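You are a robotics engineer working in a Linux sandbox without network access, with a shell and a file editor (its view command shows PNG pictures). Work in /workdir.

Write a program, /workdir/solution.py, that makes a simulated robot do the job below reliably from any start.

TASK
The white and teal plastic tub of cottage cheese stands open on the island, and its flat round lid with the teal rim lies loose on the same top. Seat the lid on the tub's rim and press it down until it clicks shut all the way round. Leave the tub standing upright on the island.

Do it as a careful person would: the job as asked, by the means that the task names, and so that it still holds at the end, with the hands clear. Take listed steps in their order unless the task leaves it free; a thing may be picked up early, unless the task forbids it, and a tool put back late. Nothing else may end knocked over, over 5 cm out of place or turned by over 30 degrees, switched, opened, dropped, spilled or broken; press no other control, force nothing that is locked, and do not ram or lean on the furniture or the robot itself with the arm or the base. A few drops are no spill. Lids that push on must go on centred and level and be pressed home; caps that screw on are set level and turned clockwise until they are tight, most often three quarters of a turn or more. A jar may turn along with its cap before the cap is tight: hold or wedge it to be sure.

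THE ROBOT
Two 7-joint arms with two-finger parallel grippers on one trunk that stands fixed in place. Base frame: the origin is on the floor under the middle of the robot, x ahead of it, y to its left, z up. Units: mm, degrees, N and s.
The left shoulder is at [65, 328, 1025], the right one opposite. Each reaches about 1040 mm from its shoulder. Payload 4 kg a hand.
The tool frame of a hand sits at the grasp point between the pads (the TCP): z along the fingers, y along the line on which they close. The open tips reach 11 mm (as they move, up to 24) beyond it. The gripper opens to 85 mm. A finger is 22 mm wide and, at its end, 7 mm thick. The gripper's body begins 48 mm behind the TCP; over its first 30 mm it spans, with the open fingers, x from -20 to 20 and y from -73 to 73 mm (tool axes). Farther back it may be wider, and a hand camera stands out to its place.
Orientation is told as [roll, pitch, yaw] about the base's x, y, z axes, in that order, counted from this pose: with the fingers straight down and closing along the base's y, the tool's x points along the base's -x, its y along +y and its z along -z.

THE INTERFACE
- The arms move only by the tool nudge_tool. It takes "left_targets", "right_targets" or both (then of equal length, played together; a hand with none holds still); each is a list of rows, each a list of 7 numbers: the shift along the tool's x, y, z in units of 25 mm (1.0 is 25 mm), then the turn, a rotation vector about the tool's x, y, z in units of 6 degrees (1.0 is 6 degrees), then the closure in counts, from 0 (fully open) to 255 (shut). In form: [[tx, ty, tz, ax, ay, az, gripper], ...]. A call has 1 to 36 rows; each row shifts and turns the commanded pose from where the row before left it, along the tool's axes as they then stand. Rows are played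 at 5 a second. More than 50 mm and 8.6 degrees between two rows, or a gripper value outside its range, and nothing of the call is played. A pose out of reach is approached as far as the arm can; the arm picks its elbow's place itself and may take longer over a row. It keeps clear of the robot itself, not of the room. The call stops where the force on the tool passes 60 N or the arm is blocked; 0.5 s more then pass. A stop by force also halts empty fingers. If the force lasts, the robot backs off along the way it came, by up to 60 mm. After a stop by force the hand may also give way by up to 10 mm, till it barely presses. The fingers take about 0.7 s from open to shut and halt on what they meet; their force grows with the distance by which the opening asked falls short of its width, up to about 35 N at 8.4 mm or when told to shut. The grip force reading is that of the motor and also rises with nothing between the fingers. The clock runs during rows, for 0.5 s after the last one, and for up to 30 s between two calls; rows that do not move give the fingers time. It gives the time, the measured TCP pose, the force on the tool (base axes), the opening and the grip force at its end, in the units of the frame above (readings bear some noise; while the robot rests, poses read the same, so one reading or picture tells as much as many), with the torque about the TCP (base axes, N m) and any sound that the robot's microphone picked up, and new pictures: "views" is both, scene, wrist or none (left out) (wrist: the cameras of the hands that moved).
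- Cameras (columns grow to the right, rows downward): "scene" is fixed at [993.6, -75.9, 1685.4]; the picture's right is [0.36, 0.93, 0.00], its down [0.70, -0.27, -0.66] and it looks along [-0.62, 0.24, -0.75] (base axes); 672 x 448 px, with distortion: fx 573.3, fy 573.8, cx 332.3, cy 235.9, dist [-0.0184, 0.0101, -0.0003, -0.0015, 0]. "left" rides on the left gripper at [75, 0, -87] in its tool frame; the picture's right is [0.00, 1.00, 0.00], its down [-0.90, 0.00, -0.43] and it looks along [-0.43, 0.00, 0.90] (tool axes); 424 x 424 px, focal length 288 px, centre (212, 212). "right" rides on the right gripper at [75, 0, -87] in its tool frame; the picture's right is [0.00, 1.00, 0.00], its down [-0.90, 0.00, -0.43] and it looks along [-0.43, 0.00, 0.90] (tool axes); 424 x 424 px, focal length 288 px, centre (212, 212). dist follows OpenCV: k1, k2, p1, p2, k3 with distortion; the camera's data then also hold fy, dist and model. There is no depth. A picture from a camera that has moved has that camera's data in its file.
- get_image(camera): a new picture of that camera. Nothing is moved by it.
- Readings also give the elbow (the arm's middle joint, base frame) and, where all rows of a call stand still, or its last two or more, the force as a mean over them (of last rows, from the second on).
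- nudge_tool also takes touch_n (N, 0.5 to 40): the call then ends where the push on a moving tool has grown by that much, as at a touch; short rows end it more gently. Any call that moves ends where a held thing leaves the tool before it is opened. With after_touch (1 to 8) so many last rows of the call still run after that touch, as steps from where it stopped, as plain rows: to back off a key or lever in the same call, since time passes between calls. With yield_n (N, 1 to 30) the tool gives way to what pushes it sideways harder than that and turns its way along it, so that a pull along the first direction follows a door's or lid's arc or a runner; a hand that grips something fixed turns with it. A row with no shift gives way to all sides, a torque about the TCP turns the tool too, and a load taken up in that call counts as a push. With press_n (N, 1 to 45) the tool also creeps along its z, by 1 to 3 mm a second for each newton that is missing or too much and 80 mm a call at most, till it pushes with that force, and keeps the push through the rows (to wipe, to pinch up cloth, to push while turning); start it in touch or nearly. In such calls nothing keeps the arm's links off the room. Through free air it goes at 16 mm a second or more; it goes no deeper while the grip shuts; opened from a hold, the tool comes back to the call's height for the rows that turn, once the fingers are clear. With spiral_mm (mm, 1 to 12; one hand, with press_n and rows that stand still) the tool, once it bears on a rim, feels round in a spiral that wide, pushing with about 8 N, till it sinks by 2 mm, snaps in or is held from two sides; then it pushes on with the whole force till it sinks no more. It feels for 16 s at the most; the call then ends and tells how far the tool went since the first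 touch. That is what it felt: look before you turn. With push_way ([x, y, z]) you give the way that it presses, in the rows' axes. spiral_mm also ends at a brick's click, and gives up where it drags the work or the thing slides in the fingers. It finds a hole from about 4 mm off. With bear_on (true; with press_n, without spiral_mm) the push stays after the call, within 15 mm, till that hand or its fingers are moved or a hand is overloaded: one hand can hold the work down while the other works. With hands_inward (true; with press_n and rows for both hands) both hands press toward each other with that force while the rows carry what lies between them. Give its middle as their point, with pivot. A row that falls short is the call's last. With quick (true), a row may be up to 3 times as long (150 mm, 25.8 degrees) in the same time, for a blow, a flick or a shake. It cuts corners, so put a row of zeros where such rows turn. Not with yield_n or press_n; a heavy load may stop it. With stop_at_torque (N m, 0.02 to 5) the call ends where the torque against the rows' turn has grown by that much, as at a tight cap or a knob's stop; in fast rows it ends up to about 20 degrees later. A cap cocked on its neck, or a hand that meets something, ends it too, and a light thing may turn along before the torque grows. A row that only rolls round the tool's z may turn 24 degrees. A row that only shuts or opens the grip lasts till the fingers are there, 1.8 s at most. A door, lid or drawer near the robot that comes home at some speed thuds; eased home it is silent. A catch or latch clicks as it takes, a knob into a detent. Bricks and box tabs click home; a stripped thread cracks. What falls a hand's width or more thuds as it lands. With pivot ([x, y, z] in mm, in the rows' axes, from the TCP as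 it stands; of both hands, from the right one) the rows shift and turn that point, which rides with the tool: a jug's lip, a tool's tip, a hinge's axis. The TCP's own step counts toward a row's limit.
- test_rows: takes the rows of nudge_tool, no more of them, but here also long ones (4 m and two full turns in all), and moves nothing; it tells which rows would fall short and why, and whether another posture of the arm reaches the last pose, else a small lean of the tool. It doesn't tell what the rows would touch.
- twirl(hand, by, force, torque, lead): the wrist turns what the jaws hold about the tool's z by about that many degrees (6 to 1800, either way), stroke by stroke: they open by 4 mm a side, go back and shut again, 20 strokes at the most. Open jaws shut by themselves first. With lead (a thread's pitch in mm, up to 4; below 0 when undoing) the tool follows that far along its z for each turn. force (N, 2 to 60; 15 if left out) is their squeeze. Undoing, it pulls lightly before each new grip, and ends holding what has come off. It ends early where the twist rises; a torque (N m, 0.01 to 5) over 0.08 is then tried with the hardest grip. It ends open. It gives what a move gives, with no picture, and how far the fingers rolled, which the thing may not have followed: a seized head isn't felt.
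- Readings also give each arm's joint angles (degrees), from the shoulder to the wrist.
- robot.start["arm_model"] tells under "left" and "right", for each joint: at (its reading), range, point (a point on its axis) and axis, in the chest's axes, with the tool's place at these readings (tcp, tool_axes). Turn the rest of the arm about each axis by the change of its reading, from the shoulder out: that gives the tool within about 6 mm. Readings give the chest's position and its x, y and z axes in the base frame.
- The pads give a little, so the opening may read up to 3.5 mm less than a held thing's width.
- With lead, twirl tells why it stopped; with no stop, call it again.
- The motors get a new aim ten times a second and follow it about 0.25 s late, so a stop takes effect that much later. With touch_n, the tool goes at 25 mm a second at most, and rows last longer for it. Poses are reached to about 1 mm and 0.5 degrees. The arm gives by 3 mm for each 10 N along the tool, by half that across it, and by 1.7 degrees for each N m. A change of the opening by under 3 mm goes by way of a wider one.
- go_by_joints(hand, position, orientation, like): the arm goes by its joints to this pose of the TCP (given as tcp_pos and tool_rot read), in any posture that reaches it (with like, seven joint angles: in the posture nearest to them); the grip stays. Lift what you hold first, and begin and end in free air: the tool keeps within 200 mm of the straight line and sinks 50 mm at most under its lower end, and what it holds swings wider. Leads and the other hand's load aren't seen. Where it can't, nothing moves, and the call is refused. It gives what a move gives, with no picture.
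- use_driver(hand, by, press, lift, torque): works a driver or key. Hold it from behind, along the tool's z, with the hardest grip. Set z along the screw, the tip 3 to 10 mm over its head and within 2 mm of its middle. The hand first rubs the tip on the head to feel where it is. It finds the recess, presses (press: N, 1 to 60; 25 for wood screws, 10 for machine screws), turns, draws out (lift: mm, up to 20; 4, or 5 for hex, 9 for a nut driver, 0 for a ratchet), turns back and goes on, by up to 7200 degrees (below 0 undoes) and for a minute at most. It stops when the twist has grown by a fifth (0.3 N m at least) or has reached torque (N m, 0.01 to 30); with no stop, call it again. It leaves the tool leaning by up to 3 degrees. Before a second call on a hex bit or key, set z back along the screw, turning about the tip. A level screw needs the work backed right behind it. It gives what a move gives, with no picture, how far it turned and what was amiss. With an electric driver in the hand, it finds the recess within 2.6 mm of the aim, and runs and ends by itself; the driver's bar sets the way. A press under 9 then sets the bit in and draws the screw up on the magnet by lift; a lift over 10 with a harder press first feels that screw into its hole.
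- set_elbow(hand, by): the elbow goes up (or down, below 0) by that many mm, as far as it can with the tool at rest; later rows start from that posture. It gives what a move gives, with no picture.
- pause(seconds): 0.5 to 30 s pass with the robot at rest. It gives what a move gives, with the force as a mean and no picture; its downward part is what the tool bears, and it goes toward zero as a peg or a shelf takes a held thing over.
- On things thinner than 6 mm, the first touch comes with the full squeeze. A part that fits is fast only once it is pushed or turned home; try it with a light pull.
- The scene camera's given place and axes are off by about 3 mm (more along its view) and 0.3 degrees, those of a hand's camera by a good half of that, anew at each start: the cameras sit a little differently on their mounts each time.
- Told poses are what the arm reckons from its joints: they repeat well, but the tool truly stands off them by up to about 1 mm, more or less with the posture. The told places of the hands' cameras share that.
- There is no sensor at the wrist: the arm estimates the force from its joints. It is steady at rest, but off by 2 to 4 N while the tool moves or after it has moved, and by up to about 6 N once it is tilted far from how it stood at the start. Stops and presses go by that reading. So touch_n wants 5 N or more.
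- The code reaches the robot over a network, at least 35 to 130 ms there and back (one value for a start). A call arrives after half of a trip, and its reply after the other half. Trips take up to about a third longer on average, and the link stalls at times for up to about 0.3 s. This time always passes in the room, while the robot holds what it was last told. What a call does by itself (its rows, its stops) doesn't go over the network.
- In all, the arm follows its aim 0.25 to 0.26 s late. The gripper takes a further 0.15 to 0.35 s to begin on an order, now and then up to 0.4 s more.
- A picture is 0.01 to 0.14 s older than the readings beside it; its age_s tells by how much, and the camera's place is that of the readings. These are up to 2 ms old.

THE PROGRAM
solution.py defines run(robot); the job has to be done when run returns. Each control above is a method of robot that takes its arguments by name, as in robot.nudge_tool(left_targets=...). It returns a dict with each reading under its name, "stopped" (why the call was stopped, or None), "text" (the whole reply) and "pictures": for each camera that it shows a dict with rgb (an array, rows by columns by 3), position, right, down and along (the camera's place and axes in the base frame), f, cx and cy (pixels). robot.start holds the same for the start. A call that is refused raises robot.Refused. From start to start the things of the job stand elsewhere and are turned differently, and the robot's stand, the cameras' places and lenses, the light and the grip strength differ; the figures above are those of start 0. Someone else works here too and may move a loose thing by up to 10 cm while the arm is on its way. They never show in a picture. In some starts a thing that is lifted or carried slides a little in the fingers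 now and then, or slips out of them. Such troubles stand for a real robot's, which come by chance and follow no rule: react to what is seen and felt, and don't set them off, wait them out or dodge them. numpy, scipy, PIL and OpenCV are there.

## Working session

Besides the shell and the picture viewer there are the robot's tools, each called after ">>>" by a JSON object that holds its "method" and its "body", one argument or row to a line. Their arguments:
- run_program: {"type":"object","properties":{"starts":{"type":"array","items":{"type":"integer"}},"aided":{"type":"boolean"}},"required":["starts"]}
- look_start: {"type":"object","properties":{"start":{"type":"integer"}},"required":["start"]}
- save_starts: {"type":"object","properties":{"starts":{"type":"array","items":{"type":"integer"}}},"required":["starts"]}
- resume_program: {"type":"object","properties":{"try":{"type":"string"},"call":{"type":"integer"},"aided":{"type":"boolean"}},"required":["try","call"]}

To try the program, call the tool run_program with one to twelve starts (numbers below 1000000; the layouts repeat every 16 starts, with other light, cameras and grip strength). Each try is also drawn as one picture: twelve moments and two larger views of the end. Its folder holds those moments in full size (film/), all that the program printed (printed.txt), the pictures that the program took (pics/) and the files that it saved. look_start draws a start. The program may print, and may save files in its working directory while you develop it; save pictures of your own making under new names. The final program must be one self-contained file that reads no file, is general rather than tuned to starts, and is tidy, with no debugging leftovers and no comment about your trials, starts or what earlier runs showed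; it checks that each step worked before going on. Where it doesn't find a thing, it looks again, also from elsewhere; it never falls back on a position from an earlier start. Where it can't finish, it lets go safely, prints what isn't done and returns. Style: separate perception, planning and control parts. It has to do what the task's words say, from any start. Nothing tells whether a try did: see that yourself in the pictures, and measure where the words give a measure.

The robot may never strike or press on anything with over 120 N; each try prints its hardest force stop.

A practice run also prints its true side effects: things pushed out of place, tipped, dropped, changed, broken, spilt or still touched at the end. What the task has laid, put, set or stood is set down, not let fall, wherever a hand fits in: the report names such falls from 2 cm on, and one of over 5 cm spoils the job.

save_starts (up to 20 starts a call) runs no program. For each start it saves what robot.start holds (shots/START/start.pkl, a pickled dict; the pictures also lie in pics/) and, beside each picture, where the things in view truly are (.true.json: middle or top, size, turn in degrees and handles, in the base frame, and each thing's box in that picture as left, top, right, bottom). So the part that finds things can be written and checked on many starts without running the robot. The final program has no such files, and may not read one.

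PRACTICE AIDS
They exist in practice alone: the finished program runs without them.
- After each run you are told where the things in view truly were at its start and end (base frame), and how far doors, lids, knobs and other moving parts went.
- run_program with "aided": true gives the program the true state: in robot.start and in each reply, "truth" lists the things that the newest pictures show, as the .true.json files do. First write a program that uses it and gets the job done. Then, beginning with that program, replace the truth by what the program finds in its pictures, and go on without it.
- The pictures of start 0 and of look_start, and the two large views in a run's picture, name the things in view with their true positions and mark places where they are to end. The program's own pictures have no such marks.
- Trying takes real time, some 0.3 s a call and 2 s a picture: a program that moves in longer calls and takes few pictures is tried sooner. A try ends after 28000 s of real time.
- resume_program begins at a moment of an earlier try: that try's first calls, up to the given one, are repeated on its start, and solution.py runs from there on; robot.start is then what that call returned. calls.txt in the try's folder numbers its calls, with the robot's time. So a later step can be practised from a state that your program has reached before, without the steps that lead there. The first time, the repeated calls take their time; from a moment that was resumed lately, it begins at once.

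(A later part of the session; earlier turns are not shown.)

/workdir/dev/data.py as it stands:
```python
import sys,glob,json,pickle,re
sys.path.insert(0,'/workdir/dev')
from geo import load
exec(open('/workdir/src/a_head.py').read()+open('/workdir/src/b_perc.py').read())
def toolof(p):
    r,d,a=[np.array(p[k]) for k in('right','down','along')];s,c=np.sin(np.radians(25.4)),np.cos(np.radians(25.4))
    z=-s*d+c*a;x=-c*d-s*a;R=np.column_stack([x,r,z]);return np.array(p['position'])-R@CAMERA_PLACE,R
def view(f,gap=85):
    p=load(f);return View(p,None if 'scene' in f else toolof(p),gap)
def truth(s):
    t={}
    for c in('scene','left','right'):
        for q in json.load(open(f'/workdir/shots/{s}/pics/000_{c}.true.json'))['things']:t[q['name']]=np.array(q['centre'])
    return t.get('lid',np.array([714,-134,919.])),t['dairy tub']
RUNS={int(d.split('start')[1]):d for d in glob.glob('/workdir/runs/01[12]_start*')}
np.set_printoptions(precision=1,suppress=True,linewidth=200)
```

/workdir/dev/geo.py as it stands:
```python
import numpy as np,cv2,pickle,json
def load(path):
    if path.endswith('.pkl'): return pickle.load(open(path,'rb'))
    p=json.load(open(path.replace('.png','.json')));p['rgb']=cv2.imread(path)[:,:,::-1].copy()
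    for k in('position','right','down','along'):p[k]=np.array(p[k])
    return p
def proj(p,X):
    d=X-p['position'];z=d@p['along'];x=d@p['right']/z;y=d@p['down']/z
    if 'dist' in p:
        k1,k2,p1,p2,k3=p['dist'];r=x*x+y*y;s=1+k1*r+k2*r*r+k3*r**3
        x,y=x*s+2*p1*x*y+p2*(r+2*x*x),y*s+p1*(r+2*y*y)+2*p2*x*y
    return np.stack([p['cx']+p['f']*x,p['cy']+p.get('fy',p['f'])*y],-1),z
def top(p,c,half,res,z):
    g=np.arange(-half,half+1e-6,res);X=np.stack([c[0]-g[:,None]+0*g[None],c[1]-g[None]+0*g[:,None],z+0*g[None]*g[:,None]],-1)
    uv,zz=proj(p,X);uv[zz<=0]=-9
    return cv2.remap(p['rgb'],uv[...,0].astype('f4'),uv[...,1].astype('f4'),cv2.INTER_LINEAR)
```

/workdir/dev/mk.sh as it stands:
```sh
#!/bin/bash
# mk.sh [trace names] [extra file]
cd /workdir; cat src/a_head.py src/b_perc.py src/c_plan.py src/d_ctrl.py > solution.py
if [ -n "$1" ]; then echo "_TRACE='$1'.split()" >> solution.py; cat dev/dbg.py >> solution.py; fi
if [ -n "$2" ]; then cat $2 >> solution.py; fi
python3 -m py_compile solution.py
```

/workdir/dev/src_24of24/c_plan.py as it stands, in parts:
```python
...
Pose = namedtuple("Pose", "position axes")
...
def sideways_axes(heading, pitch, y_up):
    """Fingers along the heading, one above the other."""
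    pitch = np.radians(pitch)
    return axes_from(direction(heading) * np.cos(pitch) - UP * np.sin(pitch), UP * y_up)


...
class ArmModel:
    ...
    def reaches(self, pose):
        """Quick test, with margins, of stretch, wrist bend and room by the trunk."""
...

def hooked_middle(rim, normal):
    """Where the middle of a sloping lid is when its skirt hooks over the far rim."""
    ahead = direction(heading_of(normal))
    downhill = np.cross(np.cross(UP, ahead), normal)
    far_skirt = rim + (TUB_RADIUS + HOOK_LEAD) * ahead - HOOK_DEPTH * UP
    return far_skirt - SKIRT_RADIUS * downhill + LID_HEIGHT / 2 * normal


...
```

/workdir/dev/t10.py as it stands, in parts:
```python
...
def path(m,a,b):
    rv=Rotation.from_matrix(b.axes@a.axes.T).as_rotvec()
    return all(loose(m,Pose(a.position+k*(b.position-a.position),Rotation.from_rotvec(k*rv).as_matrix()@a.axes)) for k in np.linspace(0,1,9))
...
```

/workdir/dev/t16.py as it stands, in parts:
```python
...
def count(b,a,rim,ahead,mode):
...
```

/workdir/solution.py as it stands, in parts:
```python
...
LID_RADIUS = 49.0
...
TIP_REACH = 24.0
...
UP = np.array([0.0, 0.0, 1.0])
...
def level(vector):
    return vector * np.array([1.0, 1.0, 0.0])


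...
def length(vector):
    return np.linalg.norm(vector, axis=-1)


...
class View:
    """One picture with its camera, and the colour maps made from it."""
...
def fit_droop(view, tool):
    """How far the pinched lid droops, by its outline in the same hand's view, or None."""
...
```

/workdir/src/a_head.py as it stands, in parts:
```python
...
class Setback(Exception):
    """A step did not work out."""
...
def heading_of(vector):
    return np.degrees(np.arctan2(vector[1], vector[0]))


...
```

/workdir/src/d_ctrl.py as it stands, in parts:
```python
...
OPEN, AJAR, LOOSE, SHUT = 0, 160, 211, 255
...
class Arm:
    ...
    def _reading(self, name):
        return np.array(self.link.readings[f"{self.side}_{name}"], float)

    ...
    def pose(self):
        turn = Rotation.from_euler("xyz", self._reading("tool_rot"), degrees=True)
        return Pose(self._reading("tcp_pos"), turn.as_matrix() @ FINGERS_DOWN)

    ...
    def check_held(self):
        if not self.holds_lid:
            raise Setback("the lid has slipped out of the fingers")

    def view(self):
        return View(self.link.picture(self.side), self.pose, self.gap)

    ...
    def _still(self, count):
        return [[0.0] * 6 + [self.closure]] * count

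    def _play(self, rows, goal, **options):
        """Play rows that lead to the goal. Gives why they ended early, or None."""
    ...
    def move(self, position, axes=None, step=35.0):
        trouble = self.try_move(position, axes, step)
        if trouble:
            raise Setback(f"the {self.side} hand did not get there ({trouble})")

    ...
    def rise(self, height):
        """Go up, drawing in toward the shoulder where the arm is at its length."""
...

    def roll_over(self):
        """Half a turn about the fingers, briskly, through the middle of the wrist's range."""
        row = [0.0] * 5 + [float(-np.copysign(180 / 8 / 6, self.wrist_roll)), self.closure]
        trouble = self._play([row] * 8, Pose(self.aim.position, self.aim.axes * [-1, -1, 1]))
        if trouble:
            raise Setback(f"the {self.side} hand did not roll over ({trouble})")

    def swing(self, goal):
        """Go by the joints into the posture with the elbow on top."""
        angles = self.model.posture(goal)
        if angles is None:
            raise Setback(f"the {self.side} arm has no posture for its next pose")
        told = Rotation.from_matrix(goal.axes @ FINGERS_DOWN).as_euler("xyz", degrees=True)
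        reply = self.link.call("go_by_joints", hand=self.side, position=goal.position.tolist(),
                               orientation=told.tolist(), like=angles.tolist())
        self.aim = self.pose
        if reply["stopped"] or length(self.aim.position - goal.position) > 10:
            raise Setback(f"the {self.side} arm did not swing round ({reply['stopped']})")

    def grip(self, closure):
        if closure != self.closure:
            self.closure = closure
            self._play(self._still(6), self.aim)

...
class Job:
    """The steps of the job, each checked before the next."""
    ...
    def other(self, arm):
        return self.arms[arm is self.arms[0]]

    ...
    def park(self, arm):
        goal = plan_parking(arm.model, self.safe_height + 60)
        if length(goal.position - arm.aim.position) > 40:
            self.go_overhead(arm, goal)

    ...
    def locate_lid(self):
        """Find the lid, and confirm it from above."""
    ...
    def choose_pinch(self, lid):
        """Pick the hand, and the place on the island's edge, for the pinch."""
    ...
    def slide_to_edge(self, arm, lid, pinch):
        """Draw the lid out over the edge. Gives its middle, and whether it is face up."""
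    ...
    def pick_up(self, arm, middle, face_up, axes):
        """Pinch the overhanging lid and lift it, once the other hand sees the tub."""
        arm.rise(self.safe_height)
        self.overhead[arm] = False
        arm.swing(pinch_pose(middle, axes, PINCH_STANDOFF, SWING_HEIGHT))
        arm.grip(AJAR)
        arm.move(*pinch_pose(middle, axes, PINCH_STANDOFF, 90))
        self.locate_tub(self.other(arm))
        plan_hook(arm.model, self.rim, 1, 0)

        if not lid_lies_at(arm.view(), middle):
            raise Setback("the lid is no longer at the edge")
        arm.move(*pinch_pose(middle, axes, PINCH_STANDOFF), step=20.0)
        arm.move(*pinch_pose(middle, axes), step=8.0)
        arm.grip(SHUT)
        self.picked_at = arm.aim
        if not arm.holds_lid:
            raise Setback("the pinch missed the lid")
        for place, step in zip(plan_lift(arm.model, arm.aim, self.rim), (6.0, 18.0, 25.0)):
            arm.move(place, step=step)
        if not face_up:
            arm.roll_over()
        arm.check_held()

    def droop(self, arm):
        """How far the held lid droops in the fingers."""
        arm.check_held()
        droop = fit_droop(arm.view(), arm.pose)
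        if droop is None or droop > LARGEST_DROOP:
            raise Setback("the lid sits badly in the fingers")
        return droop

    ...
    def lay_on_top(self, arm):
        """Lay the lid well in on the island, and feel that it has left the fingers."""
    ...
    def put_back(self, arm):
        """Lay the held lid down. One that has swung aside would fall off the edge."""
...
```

```bash
cd /workdir; python3 - <<'EOF'
def sub(path, old, new):
    s=open(path).read(); assert s.count(old)==1,(path,old,s.count(old)); open(path,'w').write(s.replace(old,new))
sub('src/c_plan.py','''def hooked_middle(rim, normal):''','''def plan_hanging(model, pose):
    """Axes with which the held lid hangs as nearly straight down as the arm allows."""
    position, axes = pose
    choices = (sideways_axes(heading_of(axes[:, 2]), pitch, np.sign(axes[2, 1]))
               for pitch in range(80, 0, -5))
    return next((steep for steep in choices if model.reaches(Pose(position, steep))), axes)


def hooked_middle(rim, normal):''')
s=open('src/d_ctrl.py').read()
a=s.index('    def roll_over(self):');b=s.index('    def swing(self, goal):')
s=s[:a]+'''    def roll_over(self):
        """Half a turn about the fingers, through the middle of the wrist's range."""
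        row = [0.0] * 5 + [float(-np.copysign(180 / 10 / 6, self.wrist_roll)), self.closure]
        trouble = self._play([row] * 10, Pose(self.aim.position, self.aim.axes * [-1, -1, 1]))
        if trouble:
            raise Setback(f"the {self.side} hand did not roll over ({trouble})")

'''+s[b:]
s=s.replace('''        if not face_up:
            arm.roll_over()
        arm.check_held()
''','''        if not face_up:
            self.turn_over(arm)
        arm.check_held()

    def turn_over(self, arm):
        """Turn the held lid over while it hangs down, so that its weight cannot swing it aside."""
        position, axes = arm.aim
        arm.move(position, plan_hanging(arm.model, arm.aim))
        arm.roll_over()
        arm.move(position, axes * [-1, -1, 1])
''')
open('src/d_ctrl.py','w').write(s)
EOF
cat > dev/x21.py <<'EOF'
def run(robot):
    job=Job(robot)
    lid=job.locate_lid();pinch,arm=job.choose_pinch(lid);job.park(job.other(arm))
    middle,face_up=job.slide_to_edge(arm,lid,pinch);job.pick_up(arm,middle,face_up,pinch.axes)
    def rep(tag):
        q=[q for q in robot.get_image(camera=arm.side)['truth'] if q['name']=='lid']
        print(tag,job.link.readings['t'],arm.gap,arm._reading('joint angles').round(),q and ((np.array(q[0]['centre'])-arm.pose.position)@arm.pose.axes,q[0]['tilt']))
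    rep('lifted');print('pitch',np.degrees(np.arcsin(-plan_hanging(arm.model,arm.aim)[2,2])).round())
    try:
        for k in range(4): job.turn_over(arm);rep('hanging')
        for k in range(4): arm.roll_over();rep('direct')
    except Setback as e: print('Setback',e)
EOF
dev/mk.sh "pick_up" dev/x21.py
```

```text
(no output)
```

>>> {"method": "run_program", "body": {
  "starts": [0,3,4,7,8,10,11,13],
  "aided": true
}}

```text
start 0: the program ran to its end; ended at 144 s after 70 calls; force stops 0; side effects: yoghurt tub/cap is still touched; picture: runs/067_start0/film.png
truly, at the start (base frame, mm): dairy tub middle [709.0, 247.0, 969.0], turned 84.0 degrees; lid middle [643.0, -64.0, 919.0], turned -45.0 degrees
truly, at the end (base frame, mm): dairy tub middle [709.0, 247.0, 969.0], turned 84.0 degrees; lid middle [697.0, -66.0, 1081.0], turned -49.0 degrees
truly, parts that move: island cupboard right door turns from 0 (shut) to 95 (open) degrees: 0 at the start, 0 to 0 on the way, 0 at the end
84 pick_up None tub[709, 247, 969]t0 lid[696, -67, 1083]t1
lifted 83.8 9.2 [ -7.  36. -10. 118.  48. -68.  75.] (array([ 1.5, -1.4, 53.8]), 1)
pitch 80.0
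hanging 95.5 9.2 [-44.  82. -92. 117. 176.  28. 175.] (array([ 2.1, -0.9, 53.7]), 179)
hanging 107.5 9.2 [ 25.  40.  36. 119.  44. -88.  56.] (array([ 2.5, -2.3, 54. ]), 2)
hanging 119.3 9.2 [-44.  81. -92. 117. 176.  27. 175.] (array([ 2.5, -0.6, 54.4]), 178)
hanging 131.3 9.2 [ 26.  40.  36. 120.  44. -88.  56.] (array([ 2.2, -2.3, 54.7]), 2)
direct 134.2 9.2 [-43.  66. -76. 117.  28. -31. -49.] (array([ 2.8, -1.6, 54.4]), 178)
direct 137.2 9.2 [ 15.  36.  20. 119.  46. -81.  63.] (array([ 2.1, -3. , 54.6]), 2)
direct 140.1 9.2 [-44.  70. -79. 117.  22. -30. -39.] (array([ 3. , -1.4, 54.6]), 178)
direct 143.7 9.2 [  7.  36.  10. 119.  48. -77.  67.] (array([ 2.1, -2.2, 55. ]), 2)

start 3: the program ran to its end; ended at 85 s after 41 calls; force stops 0; side effects: none; picture: runs/067_start3/film.png
truly, at the start (base frame, mm): dairy tub middle [545.0, 59.0, 969.0], turned -99.0 degrees; lid middle [679.0, -99.0, 919.0], turned -45.0 degrees
truly, at the end (base frame, mm): dairy tub middle [545.0, 59.0, 969.0], turned -99.0 degrees; lid middle [620.0, -95.0, 919.0], turned 90.0 degrees
truly, parts that move: island cupboard right door turns from 0 (shut) to 95 (open) degrees: 0 at the start, 0 to 0 on the way, 0 at the end
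67 pick_up None tub[545, 59, 969]t0 lid[707, -72, 1082]t1
lifted 66.7 9.2 [ -7.  37. -10. 117.  49. -68.  75.] (array([-2.8, -0.5, 57.6]), 1)
pitch 80.0
hanging 78.1 9.2 [-44.  81. -92. 116. 175.  27. 175.] (array([-3.1, -1.9, 58.2]), 177)
   stop 84.8 stopped in row 7 (right hand): the held thing left the tool; the commanded pose is now the measured one
Setback the right hand did not roll over (stopped in row 7 (right hand): the held thing left the tool; the commanded pose is now the measured one)

start 4: the program ran to its end; ended at 116 s after 57 calls; force stops 0; side effects: yoghurt tub/cap on the floor; picture: runs/067_start4/film.png
truly, at the start (base frame, mm): dairy tub middle [774.0, 223.0, 969.0], turned -83.0 degrees; lid middle [679.0, -169.0, 919.0], turned -45.0 degrees
truly, at the end (base frame, mm): dairy tub middle [774.0, 223.0, 969.0], turned -83.0 degrees; large paddle board middle [1008.0, 556.0, 922.0], turned -99.0 degrees
truly, parts that move: island cupboard right door turns from 0 (shut) to 95 (open) degrees: 0 at the start, 0 to 0 on the way, 0 at the end
86 pick_up None tub[774, 223, 969]t0 lid[702, -145, 1068]t20
lifted 86.0 10.5 [-18.  37. -11. 116.  60. -70.  70.] (array([ -2.4, -15.2,  49.5]), 20)
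pitch 80.0
hanging 97.3 9.9 [-54.  82. -92. 114. 174.  15. 176.] (array([ -2.6, -13.4,  51.3]), 164)
hanging 108.0 9.9 [ 14.  40.  36. 117.  54. -91.  54.] (array([ -2. , -12.6,  51.5]), 17)
   heard thud, thud 116.0 {}
   stop 116.0 stopped in row 1 (right hand): the held thing left the tool; the commanded pose is now the measured one
Setback the right hand did not get there (stopped in row 1 (right hand): the held thing left the tool; the commanded pose is now the measured one)

start 7: the program ran to its end; ended at 83 s after 41 calls; force stops 0; side effects: none; picture: runs/067_start7/film.png
truly, at the start (base frame, mm): dairy tub middle [737.0, 262.0, 969.0], turned -162.0 degrees
truly, at the end (base frame, mm): dairy tub middle [737.0, 262.0, 969.0], turned -162.0 degrees; lid middle [648.0, -138.0, 919.0], turned 93.0 degrees
truly, parts that move: island cupboard right door turns from 0 (shut) to 95 (open) degrees: 0 at the start, 0 to 0 on the way, 0 at the end
67 pick_up None tub[737, 262, 969]t0 lid[743, -106, 1082]t2
lifted 66.7 9.1 [-11.  40.  -9. 110.  55. -66.  68.] (array([-0.2, -0.3, 55.6]), 2)
pitch 75.0
hanging 77.6 9.6 [-47.  82. -91. 108. 175.  17. 176.] (array([ 3.2, -1.9, 61.3]), 178)
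   stop 83.5 stopped in row 7 (right hand): the held thing left the tool; the commanded pose is now the measured one
Setback the right hand did not roll over (stopped in row 7 (right hand): the held thing left the tool; the commanded pose is now the measured one)

start 8: the program ran to its end; ended at 152 s after 71 calls; force stops 0; side effects: none; picture: runs/067_start8/film.png
truly, at the start (base frame, mm): dairy tub middle [701.0, -67.0, 969.0], turned 176.0 degrees; lid middle [410.0, 50.0, 919.0], turned -90.0 degrees
truly, at the end (base frame, mm): dairy tub middle [701.0, -67.0, 969.0], turned 176.0 degrees; lid middle [461.0, -185.0, 919.0], turned -120.0 degrees
117 pick_up None tub[701, -67, 969]t0 lid[479, -133, 1082]t2
lifted 117.3 9.4 [-36.  36. -14. 122. 102. -87.  66.] (array([-0.4, -1.5, 57.5]), 2)
pitch 80.0
hanging 128.5 9.8 [-71.  81. -95. 120. 175. -26. 175.] (array([ 0.7, -1.1, 65.9]), 178)
hanging 138.8 9.8 [  -0.   36.   36.  123.   97. -113.   68.] (array([-0.2, -0.8, 66.2]), 3)
hanging 150.2 9.8 [-71.  82. -95. 120. 175. -26. 175.] (array([-0.5, -0.6, 66. ]), 178)
   heard thud 152.3 {}
   stop 152.3 stopped in row 8 (right hand): the held thing left the tool; the commanded pose is now the measured one
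Setback the right hand did not get there (stopped in row 8 (right hand): the held thing left the tool; the commanded pose is now the measured one)

start 10: the program ran to its end; ended at 142 s after 70 calls; force stops 0; side effects: yoghurt tub/cap is still touched; picture: runs/067_start10/film.png
truly, at the start (base frame, mm): dairy tub middle [452.0, 398.0, 969.0], turned -171.0 degrees; lid middle [679.0, -99.0, 919.0], turned -45.0 degrees
truly, at the end (base frame, mm): dairy tub middle [452.0, 398.0, 969.0], turned -171.0 degrees; lid middle [702.0, -73.0, 1081.0], turned -45.0 degrees
truly, parts that move: island cupboard right door turns from 0 (shut) to 95 (open) degrees: 0 at the start, 0 to 0 on the way, 0 at the end
84 pick_up None tub[452, 398, 969]t0 lid[702, -73, 1081]t2
lifted 83.5 9.2 [ -8.  37. -10. 116.  52. -68.  73.] (array([-0.3, -1.4, 55. ]), 2)
pitch 80.0
hanging 95.6 9.2 [-45.  81. -92. 115. 174.  24. 176.] (array([-0.3, -1.9, 54.7]), 179)
hanging 107.0 9.2 [ 21.  40.  32. 118.  47. -87.  56.] (array([-0.2, -2.3, 54.3]), 2)
hanging 119.3 9.2 [-45.  82. -92. 115. 175.  24. 176.] (array([-0.3, -1.9, 55.1]), 178)
hanging 130.6 9.2 [ 22.  40.  33. 117.  48. -87.  56.] (array([-0.4, -2.1, 55.4]), 3)
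direct 133.4 9.2 [-44.  69. -78. 115.  28. -27. -46.] (array([-0.7, -2. , 55. ]), 177)
direct 136.4 9.2 [ 12.  37.  18. 117.  49. -80.  62.] (array([-0.4, -1.9, 55.2]), 3)
direct 139.2 9.2 [-45.  72. -81. 115.  22. -25. -38.] (array([ 0.4, -2.2, 55.6]), 178)
direct 142.0 9.2 [  3.  36.   7. 117.  51. -75.  66.] (array([ 0.6, -2.6, 55.4]), 3)

start 11: the program ran to its end; ended at 146 s after 70 calls; force stops 0; side effects: yoghurt tub/cap is still touched; picture: runs/067_start11/film.png
truly, at the start (base frame, mm): dairy tub middle [593.0, 104.0, 969.0], turned -79.0 degrees; lid middle [643.0, -134.0, 919.0], turned -45.0 degrees
truly, at the end (base frame, mm): dairy tub middle [593.0, 104.0, 969.0], turned -79.0 degrees; lid middle [681.0, -122.0, 1081.0], turned -46.0 degrees
truly, parts that move: island cupboard right door turns from 0 (shut) to 95 (open) degrees: 0 at the start, 0 to 0 on the way, 0 at the end
87 pick_up None tub[593, 104, 969]t0 lid[681, -124, 1082]t1
lifted 87.0 9.2 [-18.  36. -12. 121.  58. -71.  74.] (array([ 0.2, -1.4, 56.6]), 1)
pitch 80.0
hanging 98.8 9.2 [-54.  82. -93. 120. 175.  21. 176.] (array([ 0.4, -0.7, 57.3]), 179)
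hanging 110.7 9.2 [ 21.  40.  42. 122.  51. -96.  55.] (array([ 0.7, -1. , 57.4]), 2)
hanging 122.5 9.2 [-54.  82. -93. 120. 174.  21. 176.] (array([ 0.7, -0.8, 57.7]), 179)
hanging 133.5 9.2 [ 20.  40.  42. 122.  51. -97.  55.] (array([ 1.1, -2.3, 57.4]), 2)
direct 136.7 9.2 [-53.  66. -76. 120.  41. -28. -60.] (array([ 0.5, -0.7, 57.4]), 178)
direct 139.8 9.2 [  5.  35.  18. 122.  55. -85.  64.] (array([ 0.8, -2.1, 57.9]), 2)
direct 142.8 9.2 [-54.  72. -82. 120.  27. -23. -42.] (array([ 0.8, -1.5, 56.9]), 178)
direct 145.9 9.2 [ -8.  35.   0. 121.  57. -76.  70.] (array([ 1.1, -2.8, 56.9]), 2)

start 13: the program ran to its end; ended at 90 s after 42 calls; force stops 0; side effects: none; picture: runs/067_start13/film.png
truly, at the start (base frame, mm): dairy tub middle [691.0, 120.0, 969.0], turned -14.0 degrees; lid middle [643.0, -134.0, 919.0], turned -45.0 degrees
truly, at the end (base frame, mm): dairy tub middle [691.0, 120.0, 969.0], turned -14.0 degrees; lid middle [680.0, -76.0, 919.0], turned -25.0 degrees
truly, parts that move: island cupboard right door turns from 0 (shut) to 95 (open) degrees: 0 at the start, 0 to 0 on the way, 0 at the end
69 pick_up None tub[691, 120, 969]t0 lid[672, -105, 1083]t2
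lifted 68.9 9.1 [-14.  35. -12. 122.  54. -70.  75.] (array([ 0.9, -1. , 54.1]), 2)
pitch 80.0
hanging 80.9 9.6 [-51.  82. -93. 121. 174.  24. 176.] (array([ 0.4, -1.4, 61.5]), 178)
   stop 90.2 stopped in row 1 (right hand): the held thing left the tool; the commanded pose is now the measured one
Setback the right hand did not get there (stopped in row 1 (right hand): the held thing left the tool; the commanded pose is now the measured one)
```

```bash
cd /workdir; python3 - <<'EOF'
s=open('src/c_plan.py').read()
a=s.index('def plan_hanging');b=s.index('def hooked_middle')
open('src/c_plan.py','w').write(s[:a]+s[b:])
s=open('src/d_ctrl.py').read()
a=s.index('    def turn_over(self, arm):');b=s.index('    def droop(self, arm):')
s=s[:a]+s[b:]
s=s.replace('            self.turn_over(arm)\n','            arm.roll_over()\n')
s=s.replace('Half a turn about the fingers, through','Half a turn about the fingers, briskly, through').replace('180 / 10 / 6','180 / 8 / 6').replace('[row] * 10','[row] * 8')
open('src/d_ctrl.py','w').write(s)
EOF
dev/mk.sh; diff dev/solution_v4.py solution.py
cat > dev/x22.py <<'EOF'
def run(robot):
    job=Job(robot)
    tub=[q for q in robot.start['truth'] if q['name']=='dairy tub'][0]['centre']
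    K={0:(709,247),1:(498,257),2:(479,175),3:(545,59),4:(774,223),5:(637,131),6:(544,95),7:(737,262),8:(701,-67),9:(778,-21),10:(452,398),11:(593,104)}
    mode=MODES[min(K,key=lambda k:length(np.array(K[k])-tub[:2]))];print('MODE',mode)
    lid=job.locate_lid();pinch,arm=job.choose_pinch(lid);job.park(job.other(arm))
    middle,face_up=job.slide_to_edge(arm,lid,pinch)
    def rep(tag):
        q=[q for q in robot.get_image(camera=arm.side)['truth']+robot.get_image(camera='scene')['truth'] if q['name']=='lid']
        print(tag,job.link.readings['t'],arm.gap,arm.pose.position,q and (q[0]['centre'],(np.array(q[0]['centre'])-arm.pose.position)@arm.pose.axes,q[0]['tilt']))
    try:
        global lid_lies_at
        if mode[0]=='side':
            lid_lies_at=lambda *a:True
            middle=middle+mode[1]*pinch.axes[:,0]+(49-np.sqrt(49**2-(abs(mode[1])-8)**2))*pinch.axes[:,2]
        job.pick_up(arm,middle,face_up,pinch.axes);rep('lifted')
        if mode[0]=='swing':
            p,ax=arm.aim
            arm.move(p,ax@Rotation.from_rotvec([0,0,-np.copysign(80,arm.wrist_roll)],degrees=True).as_matrix())
            for c in range(240,220,-2):
                arm.closure=c;arm._play(arm._still(3),arm.aim)
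                q=[q for q in robot.get_image(camera=arm.side)['truth'] if q['name']=='lid']
                if not q or abs((np.array(q[0]['centre'])-arm.pose.position)@arm.pose.axes[:,0])>15: break
            print(c);arm.grip(SHUT);arm.move(p,ax);rep('swung')
        print('droop',fit_droop(arm.view(),arm.pose))
        if mode[-1]=='top': job.park(job.other(arm));job.lay_on_top(arm);arm.rise(job.table+200)
        else: job.put_back(arm)
        rep('end')
    except Setback as e: print('Setback',e)
MODES={0:('swing',),1:('side',25),2:('side',-35),3:('side',35,'top'),4:('plain',),5:('swing',),6:('plain','top'),8:('plain',),10:('side',-25),11:('swing',)}
EOF
dev/mk.sh "lay_on_top lay_at_edge" dev/x22.py
```

```text
36c36
< PINCH_DEPTH = 15.0      # how far the fingertips reach in over the lid
---
> PINCH_DEPTH = 17.0      # how far the fingertips reach in over the lid
248a249,254
> def lid_lies_at(view, middle):
>     """Whether the lid's teal ring shows there in a slanting view, within the camera's error."""
>     tops = (middle + (LID_HEIGHT / 2 + offset) * UP for offset in range(-6, 7, 2))
>     return any(share_above(view, view.teal, top, LID_RADIUS - 7, 0.15) > 0.6 for top in tops)
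> 
> 
266c272
<         for offset in range(-4, 5):
---
>         for offset in range(-6, 7):
672c678
< ATTEMPTS = 6
---
> ATTEMPTS = 8
1101,1102c1107
<         view = arm.view()
<         if share_above(view, view.teal, middle + UP * LID_HEIGHT / 2, LID_RADIUS - 7, 0.15) < 0.5:
---
>         if not lid_lies_at(arm.view(), middle):
1334,1335c1339,1350
<     def put_back(self, arm):
<         """Lay the held lid down on the island, further in than it was picked up."""
---
>     def lay_at_edge(self, arm):
>         """Undo the pick-up: the island levels a drooping lid, and the fingers come off free."""
>         position, axes = self.picked_at
>         place = position + 4 * axes[:, 2]
>         self.stand_back(arm, place)
>         arm.move(place + 80 * UP, step=20.0)
>         arm.move(place, step=4.0)
>         arm.grip(AJAR)
>         arm.move_by(-PINCH_STANDOFF * axes[:, 2], step=8.0)
> 
>     def lay_on_top(self, arm):
>         """Lay the lid well in on the island, and feel that it has left the fingers."""
1337d1351
<         self.park(self.other(arm))
1340,1343c1354,1369
<         arm.move(at_height(place, self.table + 80), axes, step=15.0)
<         arm.touch_down(45.0)
<         arm.grip(LOOSE)
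<         arm.move_by(-45 * axes[:, 2], step=4.0)
---
>         for _ in range(3):
>             arm.move(at_height(place, self.table + 80), axes, step=15.0)
>             arm.touch_down(75.0)
>             arm.grip(LOOSE)
>             arm.move_by(-60 * axes[:, 2], step=30.0)
>             arm.grip(SHUT)
>             if not arm.holds_lid:
>                 return
> 
>     def put_back(self, arm):
>         """Lay the held lid down. One that has swung aside would fall off the edge."""
>         self.park(self.other(arm))
>         if fit_droop(arm.view(), arm.pose) is None:
>             self.lay_on_top(arm)
>         else:
>             self.lay_at_edge(arm)
```

>>> {"method": "run_program", "body": {
  "starts": [0,1,2,3,4,5,6,8,10,11],
  "aided": true
}}

```text
start 0: the program ran to its end; ended at 124 s after 77 calls; force stops 0; side effects: none; picture: runs/068_start0/film.png
truly, at the start (base frame, mm): dairy tub middle [709.0, 247.0, 969.0], turned 84.0 degrees; lid middle [643.0, -64.0, 919.0], turned -45.0 degrees
truly, at the end (base frame, mm): dairy tub middle [709.0, 247.0, 969.0], turned 84.0 degrees; lid middle [764.0, -92.0, 919.0], turned -177.0 degrees
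truly, parts that move: island cupboard right door turns from 0 (shut) to 95 (open) degrees: 0 at the start, 0 to 0 on the way, 0 at the end
MODE ('swing',)
lifted 84.9 9.2 [ 658.8 -108.8 1082.9] ([696.0, -67.0, 1081.0], array([ 3. , -1.6, 55.9]), 1)
   heard thud 96.5 {}
230
swung 102.2 0.0 [ 658.9 -108.3 1083.2] ([764.0, -92.0, 919.0], array([ -63. , -164.2,   85.8]), 180)
droop None
122 lay_on_top None tub[709, 247, 969]t0 lid[764, -92, 919]t180
end 123.7 0.0 [ 619.3 -148.9 1108.9] ([764.0, -92.0, 919.0], array([ -62. , -122.1,  203.7]), 180)

start 1: the program ran to its end; ended at 100 s after 60 calls; force stops 0; side effects: none; picture: runs/068_start1/film.png
truly, at the start (base frame, mm): dairy tub middle [498.0, 258.0, 969.0], turned -131.0 degrees; lid middle [679.0, -99.0, 919.0], turned -45.0 degrees
truly, at the end (base frame, mm): dairy tub middle [498.0, 258.0, 969.0], turned -131.0 degrees; lid middle [691.0, -88.0, 919.0], turned -42.0 degrees
truly, parts that move: island cupboard right door turns from 0 (shut) to 95 (open) degrees: 0 at the start, 0 to 0 on the way, 0 at the end
MODE ('side', 25)
lifted 82.0 9.2 [ 646.6  -96.4 1082.7] ([702.0, -75.0, 1084.0], array([-24.4,   1.4,  54.1]), 1)
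droop None
99 lay_on_top None tub[498, 258, 969]t0 lid[691, -88, 919]t0
end 100.2 0.0 [ 608.8 -135.1 1107.8] ([691.0, -88.0, 919.0], array([ -25.3, -140.9,  155.4]), 0)

start 2: the program ran to its end; ended at 101 s after 59 calls; force stops 0; side effects: none; picture: runs/068_start2/film.png
truly, at the start (base frame, mm): dairy tub middle [479.0, 175.0, 969.0], turned 15.0 degrees; lid middle [643.0, -63.0, 919.0], turned -45.0 degrees
truly, at the end (base frame, mm): dairy tub middle [479.0, 175.0, 969.0], turned 15.0 degrees; lid middle [629.0, -135.0, 919.0], turned -48.0 degrees
truly, parts that move: island cupboard right door turns from 0 (shut) to 95 (open) degrees: 0 at the start, 0 to 0 on the way, 0 at the end
MODE ('side', -35)
lifted 83.5 9.6 [ 687.6 -123.2 1083.5] ([696.0, -68.0, 1083.0], array([33. , -0.5, 45. ]), 1)
droop 4
99 lay_at_edge None tub[479, 175, 969]t0 lid[629, -135, 919]t0
end 100.8 31.2 [ 592.4 -219.7 1108.5] ([629.0, -135.0, 919.0], array([  34.2, -189.4,   85.8]), 0)

start 3: the program ran to its end; ended at 90 s after 48 calls; force stops 0; side effects: none; picture: runs/068_start3/film.png
truly, at the start (base frame, mm): dairy tub middle [545.0, 59.0, 969.0], turned -99.0 degrees; lid middle [679.0, -99.0, 919.0], turned -45.0 degrees
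truly, at the end (base frame, mm): dairy tub middle [545.0, 59.0, 969.0], turned -99.0 degrees; lid middle [703.0, -82.0, 919.0], turned -40.0 degrees
truly, parts that move: island cupboard right door turns from 0 (shut) to 95 (open) degrees: 0 at the start, 0 to 0 on the way, 0 at the end
MODE ('side', 35, 'top')
lifted 67.8 9.7 [ 645.2  -81.6 1082.5] ([708.0, -70.0, 1083.0], array([-36.5,   0.6,  52.4]), 1)
droop None
88 lay_on_top None tub[545, 59, 969]t0 lid[703, -82, 919]t0
end 89.6 0.0 [ 607.9 -121.6 1114.3] ([703.0, -82.0, 919.0], array([ -38. , -144.7,  162.4]), 0)

start 4: the program ran to its end; ended at 103 s after 59 calls; force stops 0; side effects: none; picture: runs/068_start4/film.png
truly, at the start (base frame, mm): dairy tub middle [774.0, 223.0, 969.0], turned -83.0 degrees; lid middle [679.0, -169.0, 919.0], turned -45.0 degrees
truly, at the end (base frame, mm): dairy tub middle [774.0, 223.0, 969.0], turned -83.0 degrees; lid middle [635.0, -214.0, 919.0], turned -46.0 degrees
truly, parts that move: island cupboard right door turns from 0 (shut) to 95 (open) degrees: 0 at the start, 0 to 0 on the way, 0 at the end
MODE ('plain',)
lifted 85.1 9.3 [ 663.2 -180.5 1083.7] ([702.0, -145.0, 1083.0], array([-3. , -0.7, 52.5]), 2)
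droop 1
101 lay_at_edge None tub[774, 223, 969]t0 lid[635, -214, 919]t0
end 102.8 32.1 [ 568.4 -278.5 1108. ] ([635.0, -214.0, 919.0], array([  -2.9, -188.7,   93.3]), 0)

start 5: the program ran to its end; ended at 128 s after 77 calls; force stops 0; side effects: none; picture: runs/068_start5/film.png
truly, at the start (base frame, mm): dairy tub middle [637.0, 131.0, 969.0], turned -118.0 degrees; lid middle [714.0, -134.0, 919.0], turned -45.0 degrees
truly, at the end (base frame, mm): dairy tub middle [637.0, 131.0, 969.0], turned -118.0 degrees; lid middle [845.0, -168.0, 919.0], turned -176.0 degrees
truly, parts that move: island cupboard right door turns from 0 (shut) to 95 (open) degrees: 0 at the start, 0 to 0 on the way, 0 at the end
MODE ('swing',)
lifted 87.4 9.2 [ 700.3 -150.8 1083.2] ([736.0, -112.0, 1082.0], array([ 1.7, -1.1, 52.7]), 2)
   heard thud 99.9 {}
230
swung 105.7 0.0 [ 700.7 -151.1 1083.3] ([845.0, -168.0, 919.0], array([-114.8, -164.1,   89.4]), 180)
droop None
126 lay_on_top None tub[637, 131, 969]t0 lid[845, -168, 919]t180
end 127.5 0.0 [ 661.3 -190.9 1107.5] ([845.0, -168.0, 919.0], array([-115. , -120.4,  205.1]), 180)

start 6: the program ran to its end; ended at 89 s after 49 calls; force stops 0; side effects: none; picture: runs/068_start6/film.png
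truly, at the start (base frame, mm): dairy tub middle [544.0, 95.0, 969.0], turned -35.0 degrees; lid middle [679.0, -170.0, 919.0], turned -45.0 degrees
truly, at the end (base frame, mm): dairy tub middle [544.0, 95.0, 969.0], turned -35.0 degrees; lid middle [698.0, -153.0, 919.0], turned -46.0 degrees
truly, parts that move: island cupboard right door turns from 0 (shut) to 95 (open) degrees: 0 at the start, 0 to 0 on the way, 0 at the end
MODE ('plain', 'top')
lifted 67.5 9.4 [ 670.  -181.7 1082.6] ([709.0, -141.0, 1082.0], array([ 1. , -0.3, 56.4]), 1)
droop 1
88 lay_on_top None tub[544, 95, 969]t0 lid[698, -153, 919]t0
end 89.1 0.0 [ 631.7 -222.1 1114.2] ([698.0, -153.0, 919.0], array([   1.3, -144.8,  162.2]), 0)

start 8: the program ran to its end; ended at 156 s after 82 calls; force stops 0; side effects: none; picture: runs/068_start8/film.png
truly, at the start (base frame, mm): dairy tub middle [701.0, -67.0, 969.0], turned 176.0 degrees; lid middle [410.0, 50.0, 919.0], turned -90.0 degrees
truly, at the end (base frame, mm): dairy tub middle [701.0, -67.0, 969.0], turned 176.0 degrees; lid middle [454.0, -231.0, 919.0], turned -95.0 degrees
MODE ('plain',)
lifted 136.8 9.4 [ 461.7 -194.3 1082.7] ([478.0, -138.0, 1082.0], array([-1.6, -0.5, 58.6]), 2)
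droop 2
154 lay_at_edge None tub[701, -67, 969]t0 lid[454, -231, 919]t0
end 155.7 32.0 [ 428.  -325.9 1107.8] ([454.0, -231.0, 919.0], array([  -1.9, -188.4,   99. ]), 0)

start 10: the program ran to its end; ended at 101 s after 59 calls; force stops 0; side effects: none; picture: runs/068_start10/film.png
truly, at the start (base frame, mm): dairy tub middle [452.0, 398.0, 969.0], turned -171.0 degrees; lid middle [679.0, -99.0, 919.0], turned -45.0 degrees
truly, at the end (base frame, mm): dairy tub middle [452.0, 398.0, 969.0], turned -171.0 degrees; lid middle [637.0, -144.0, 919.0], turned -46.0 degrees
truly, parts that move: island cupboard right door turns from 0 (shut) to 95 (open) degrees: 0 at the start, 0 to 0 on the way, 0 at the end
MODE ('side', -25)
lifted 84.7 9.7 [ 684.4 -128.5 1083.4] ([703.0, -75.0, 1083.0], array([23.4, -0.5, 51.6]), 0)
droop 1
99 lay_at_edge None tub[452, 398, 969]t0 lid[637, -144, 919]t0
end 100.6 31.5 [ 590.4 -227.3 1108.2] ([637.0, -144.0, 919.0], array([  23. , -189. ,   93.1]), 0)

start 11: the program ran to its end; ended at 127 s after 77 calls; force stops 0; side effects: none; picture: runs/068_start11/film.png
truly, at the start (base frame, mm): dairy tub middle [593.0, 104.0, 969.0], turned -79.0 degrees; lid middle [643.0, -134.0, 919.0], turned -45.0 degrees
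truly, at the end (base frame, mm): dairy tub middle [593.0, 104.0, 969.0], turned -79.0 degrees; lid middle [744.0, -155.0, 919.0], turned -179.0 degrees
truly, parts that move: island cupboard right door turns from 0 (shut) to 95 (open) degrees: 0 at the start, 0 to 0 on the way, 0 at the end
MODE ('swing',)
lifted 87.2 9.2 [ 642.7 -165.8 1085.2] ([681.0, -126.0, 1084.0], array([ 0.7, -1.5, 55.2]), 1)
   heard thud 99.2 {}
230
swung 105.0 0.0 [ 642.7 -165.7 1084.6] ([744.0, -155.0, 919.0], array([ -65. , -165.8,   78.1]), 180)
droop None
125 lay_on_top None tub[593, 104, 969]t0 lid[744, -155, 919]t180
end 126.4 0.0 [ 603.1 -205.1 1108.5] ([744.0, -155.0, 919.0], array([ -65. , -125.4,  195.7]), 180)
```

```bash
cd /workdir; dev/mk.sh; md5sum solution.py; awk 'length>100' solution.py; python3 -m pyflakes solution.py 2>&1 | head; tail -75 solution.py; cat > dev/t23.py <<'EOF'
from data import *
dirs=[d for d in sorted(glob.glob('/workdir/runs/0[456]*_start*')) if int(d.split('/')[-1][:3]) in (49,50,51,52,53,54,61,62)]
ok=0;n=0;moved={r:[] for r in(15,25,40,70)}
for d in dirs:
    fs=[f for f in sorted(glob.glob(d+'/pics/*.png')) if 'scene' not in f]
    f=next(f for f in fs if abs(toolof(load(f))[1][2,1])>0.5)
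    p=load(f);tool=toolof(p);v=View(p,tool,33);pos,axes=tool
    middle=pos+(LID_RADIUS-15+TIP_REACH+40)*level(axes[:,2])-90*UP
    n+=1;ok+=lid_lies_at(v,middle)
    for r in moved: moved[r].append([lid_lies_at(v,middle-r*(np.cos(a)*level(axes[:,2])+np.sin(a)*level(axes[:,0]))) for a in np.radians([0,45,90,-90,-45])])
print(ok,n)
for r in moved: print(r,np.mean(moved[r],axis=0))
EOF
cd dev; python3 t23.py
```

```text
d5232b2ac49ad0ba62cade89f0f7c238  solution.py
python3.13: No module named pyflakes
        if not self.link.clicked:
            self.press_shut()
        self.press_round()
        self.lid_on_tub()

    def withdraw(self):
        """Take both hands up and away from whatever they were at, the upper one first."""
        for arm in self.arms:
            if not arm.is_sideways:
                arm.rise(self.safe_height + 60)
        for arm in self.arms:
            if arm.is_sideways:
                if not arm.holds_lid:
                    arm.grip(AJAR)
                    arm.try_move(arm.aim.position - 55 * arm.aim.axes[:, 2], step=10.0)
                arm.rise(self.table + CARRY_HEIGHT + 30)

    def lay_at_edge(self, arm):
        """Undo the pick-up: the island levels a drooping lid, and the fingers come off free."""
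        position, axes = self.picked_at
        place = position + 4 * axes[:, 2]
        self.stand_back(arm, place)
        arm.move(place + 80 * UP, step=20.0)
        arm.move(place, step=4.0)
        arm.grip(AJAR)
        arm.move_by(-PINCH_STANDOFF * axes[:, 2], step=8.0)

    def lay_on_top(self, arm):
        """Lay the lid well in on the island, and feel that it has left the fingers."""
        place = plan_lift(arm.model, self.picked_at, self.rim)[-1]
        self.stand_back(arm, place)
        axes = sideways_axes(heading_of(arm.aim.axes[:, 2]), LAYING_PITCH, arm.y_up)
        for _ in range(3):
            arm.move(at_height(place, self.table + 80), axes, step=15.0)
            arm.touch_down(75.0)
            arm.grip(LOOSE)
            arm.move_by(-60 * axes[:, 2], step=30.0)
            arm.grip(SHUT)
            if not arm.holds_lid:
                return

    def put_back(self, arm):
        """Lay the held lid down. One that has swung aside would fall off the edge."""
        self.park(self.other(arm))
        if fit_droop(arm.view(), arm.pose) is None:
            self.lay_on_top(arm)
        else:
            self.lay_at_edge(arm)
        arm.rise(self.table + CARRY_HEIGHT + 30)

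    def recover(self, last):
        """Withdraw. A lid that is still held gets one more try before it is laid down."""
        self.withdraw()
        if self.carrier() is not None and (last or self.hold_retried):
            self.put_back(self.carrier())
        self.hold_retried = self.carrier() is not None


def run(robot):
    job = Job(robot)
    for attempt in range(1, ATTEMPTS + 1):
        try:
            job.attempt()
            print("The lid is shut all round and the tub stands on the island.")
            return
        except Setback as setback:
            print(f"Setback: {setback}.")
        with suppress(Setback):
            job.recover(last=attempt == ATTEMPTS)
    if job.link.clicked:
        print("Not done: the lid clicked, but could not be confirmed shut all round.")
    else:
        print("Not done: the lid is not shut on the tub.")
    if job.carrier() is not None:
        print("The lid could not be laid down safely and is still in the hand.")
96 96
15 [1.  0.2 0.1 0.1 1. ]
25 [0.7 0.  0.  0.  0.6]
40 [0. 0. 0. 0. 0.]
70 [0.9 0.2 0.  0.  0. ]
```

>>> {"method": "run_program", "body": {
  "starts": [323232,557427,900084],
  "aided": false
}}

```text
start 323232: the program ran to its end; ended at 171 s after 105 calls; force stops 0; side effects: none; picture: runs/069_start323232/film.png
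truly, at the start (base frame, mm): dairy tub middle [709.0, 247.0, 969.0], turned 84.0 degrees; lid middle [643.0, -64.0, 919.0], turned -45.0 degrees
truly, at the end (base frame, mm): dairy tub middle [709.0, 248.0, 969.0], turned 84.0 degrees; lid middle [709.0, 248.0, 1022.0], turned -51.0 degrees
truly, parts that move: island cupboard right door turns from 0 (shut) to 95 (open) degrees: 0 at the start, 0 to 0 on the way, 0 at the end
The lid is shut all round and the tub stands on the island.

start 557427: the program ran to its end; ended at 155 s after 105 calls; force stops 0; side effects: none; picture: runs/069_start557427/film.png
truly, at the start (base frame, mm): dairy tub middle [545.0, 59.0, 969.0], turned -99.0 degrees; lid middle [679.0, -99.0, 919.0], turned -45.0 degrees
truly, at the end (base frame, mm): dairy tub middle [545.0, 59.0, 969.0], turned -99.0 degrees; lid middle [545.0, 59.0, 1022.0], turned -27.0 degrees
truly, parts that move: island cupboard right door turns from 0 (shut) to 95 (open) degrees: 0 at the start, 0 to 0 on the way, 0 at the end
Setback: go_by_joints was refused: it found no way there; nothing moved.
The lid is shut all round and the tub stands on the island.

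start 900084: the program ran to its end; ended at 178 s after 108 calls; force stops 0; side effects: none; picture: runs/069_start900084/film.png
truly, at the start (base frame, mm): dairy tub middle [774.0, 223.0, 969.0], turned -83.0 degrees; lid middle [679.0, -170.0, 919.0], turned -45.0 degrees
truly, at the end (base frame, mm): dairy tub middle [775.0, 223.0, 969.0], turned -83.0 degrees; lid middle [775.0, 223.0, 1022.0], turned -59.0 degrees; large paddle board middle [1008.0, 556.0, 922.0], turned -99.0 degrees
truly, parts that move: island cupboard right door turns from 0 (shut) to 95 (open) degrees: 0 at the start, 0 to 0 on the way, 0 at the end
The lid is shut all round and the tub stands on the island.
```

```bash
cd /workdir; awk '{printf "%s:%s:%s ", $1,$2,substr($4,1,3)}' runs/069_start557427/calls.txt; echo; grep -l "was refused" runs/*/printed.txt; python3 - <<'EOF'
import sys;sys.path.insert(0,'dev')
from data import *
for f in sorted(glob.glob('/workdir/runs/069_start557427/pics/*.png'))[:26]:
    if 'scene' in f: continue
    t=toolof(load(f));print(f[-14:],t[0],t[1][:,2].round(2).tolist())
EOF
```

```text
1:0.1:get 2:0.2:get 3:7.8:go_ 4:16.1:go_ 5:16.2:get 6:18.0:nud 7:18.1:get 8:18.2:get 9:19.6:nud 10:19.7:get 11:22.3:nud 12:23.3:nud 13:24.5:nud 14:24.6:get 15:28.2:nud 16:30.4:nud 17:33.4:nud 18:35.0:nud 19:36.3:nud 20:38.9:nud 21:39.0:get 22:40.3:nud 23:41.4:nud 24:41.5:get 25:41.6:get 26:43.2:go_ 27:43.3:get 28:45.1:nud 29:45.2:get 30:45.4:get 31:46.8:nud 32:46.9:get 33:48.1:nud 34:56.2:go_ 35:58.6:nud 36:60.2:nud 37:64.0:nud 38:64.1:get 39:64.2:get 40:65.9:nud 41:67.5:nud 42:69.7:nud 43:70.9:nud 44:72.9:nud 45:74.3:nud 46:74.4:get 47:75.9:nud 48:77.5:nud 49:77.6:get 50:77.7:get 51:80.0:nud 52:80.2:get 53:80.4:get 54:82.0:nud 55:82.1:get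 56:82.4:get 57:84.0:nud 58:84.1:get 59:86.1:nud 60:90.1:nud 61:91.5:nud 62:92.5:nud 63:94.8:nud 64:95.6:nud 65:95.7:get 66:98.5:nud 67:100.1:nud 68:100.2:get 69:101.8:nud 70:103.6:nud 71:105.6:nud 72:106.6:nud 73:108.0:nud 74:109.5:nud 75:112.3:nud 76:112.4:get 77:115.0:nud 78:116.6:nud 79:116.7:get 80:117.7:nud 81:119.9:nud 82:121.7:nud 83:122.9:nud 84:125.5:nud 85:125.6:get 86:128.5:nud 87:130.1:nud 88:130.2:get 89:131.4:nud 90:133.6:nud 91:135.0:nud 92:136.4:nud 93:138.6:nud 94:140.0:nud 95:141.4:nud 96:143.6:nud 97:145.0:nud 98:146.4:nud 99:148.6:nud 100:150.0:nud 101:150.8:nud 102:152.0:nud 103:154.8:nud 104:154.9:get 
runs/035_start4/printed.txt
runs/069_start557427/printed.txt
s/000_left.png [ 331.7  176.2 1179.3] [0.0, 0.0, -1.0]
/000_right.png [ 339.6 -161.5 1186.2] [0.0, 0.0, -1.0]
/001_right.png [ 339.4 -161.5 1186. ] [0.0, 0.0, -1.0]
s/002_left.png [ 331.6  176.1 1179.4] [0.0, 0.0, -1.0]
/007_right.png [ 641.3 -118.1 1263.9] [0.44, 0.17, -0.88]
/009_right.png [ 645.3 -109.8 1066.6] [0.4, 0.16, -0.9]
/012_right.png [ 645.9 -110.1 1067.3] [0.4, 0.16, -0.9]
/017_right.png [686.1 -91.1 969.6] [0.24, 0.1, -0.96]
/026_right.png [ 600.2 -154.  1066.7] [0.4, 0.14, -0.91]
/031_right.png [ 599.9 -154.2 1213.5] [0.4, 0.14, -0.91]
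s/032_left.png [ 462.   464.9 1239.6] [0.56, 0.1, -0.82]
/034_right.png [ 602.6 -150.6 1272.8] [0.4, 0.13, -0.91]
/036_right.png [ 602.3 -150.6 1071.8] [0.41, 0.14, -0.9]
/039_right.png [ 603.6 -150.9 1071.8] [0.41, 0.14, -0.9]
s/047_left.png [ 515.4   77.1 1161.5] [0.37, -0.21, -0.9]
/048_right.png [ 563.7 -210.3 1008.1] [0.7, 0.71, 0.0]
/056_right.png [ 661.6 -111.2 1083.6] [0.7, 0.71, 0.0]
s/060_left.png [ 519.    74.2 1162.2] [0.37, -0.21, -0.9]
/061_right.png [ 602.3  -71.9 1077.7] [0.43, 0.88, -0.21]
/063_right.png [ 521.6    9.6 1074.1] [0.43, 0.89, -0.15]
s/064_left.png [ 519.    74.2 1162.1] [0.37, -0.21, -0.9]
/067_right.png [ 518.     9.1 1054. ] [0.43, 0.89, -0.15]
s/068_left.png [ 519.    74.2 1162.1] [0.37, -0.21, -0.9]
```

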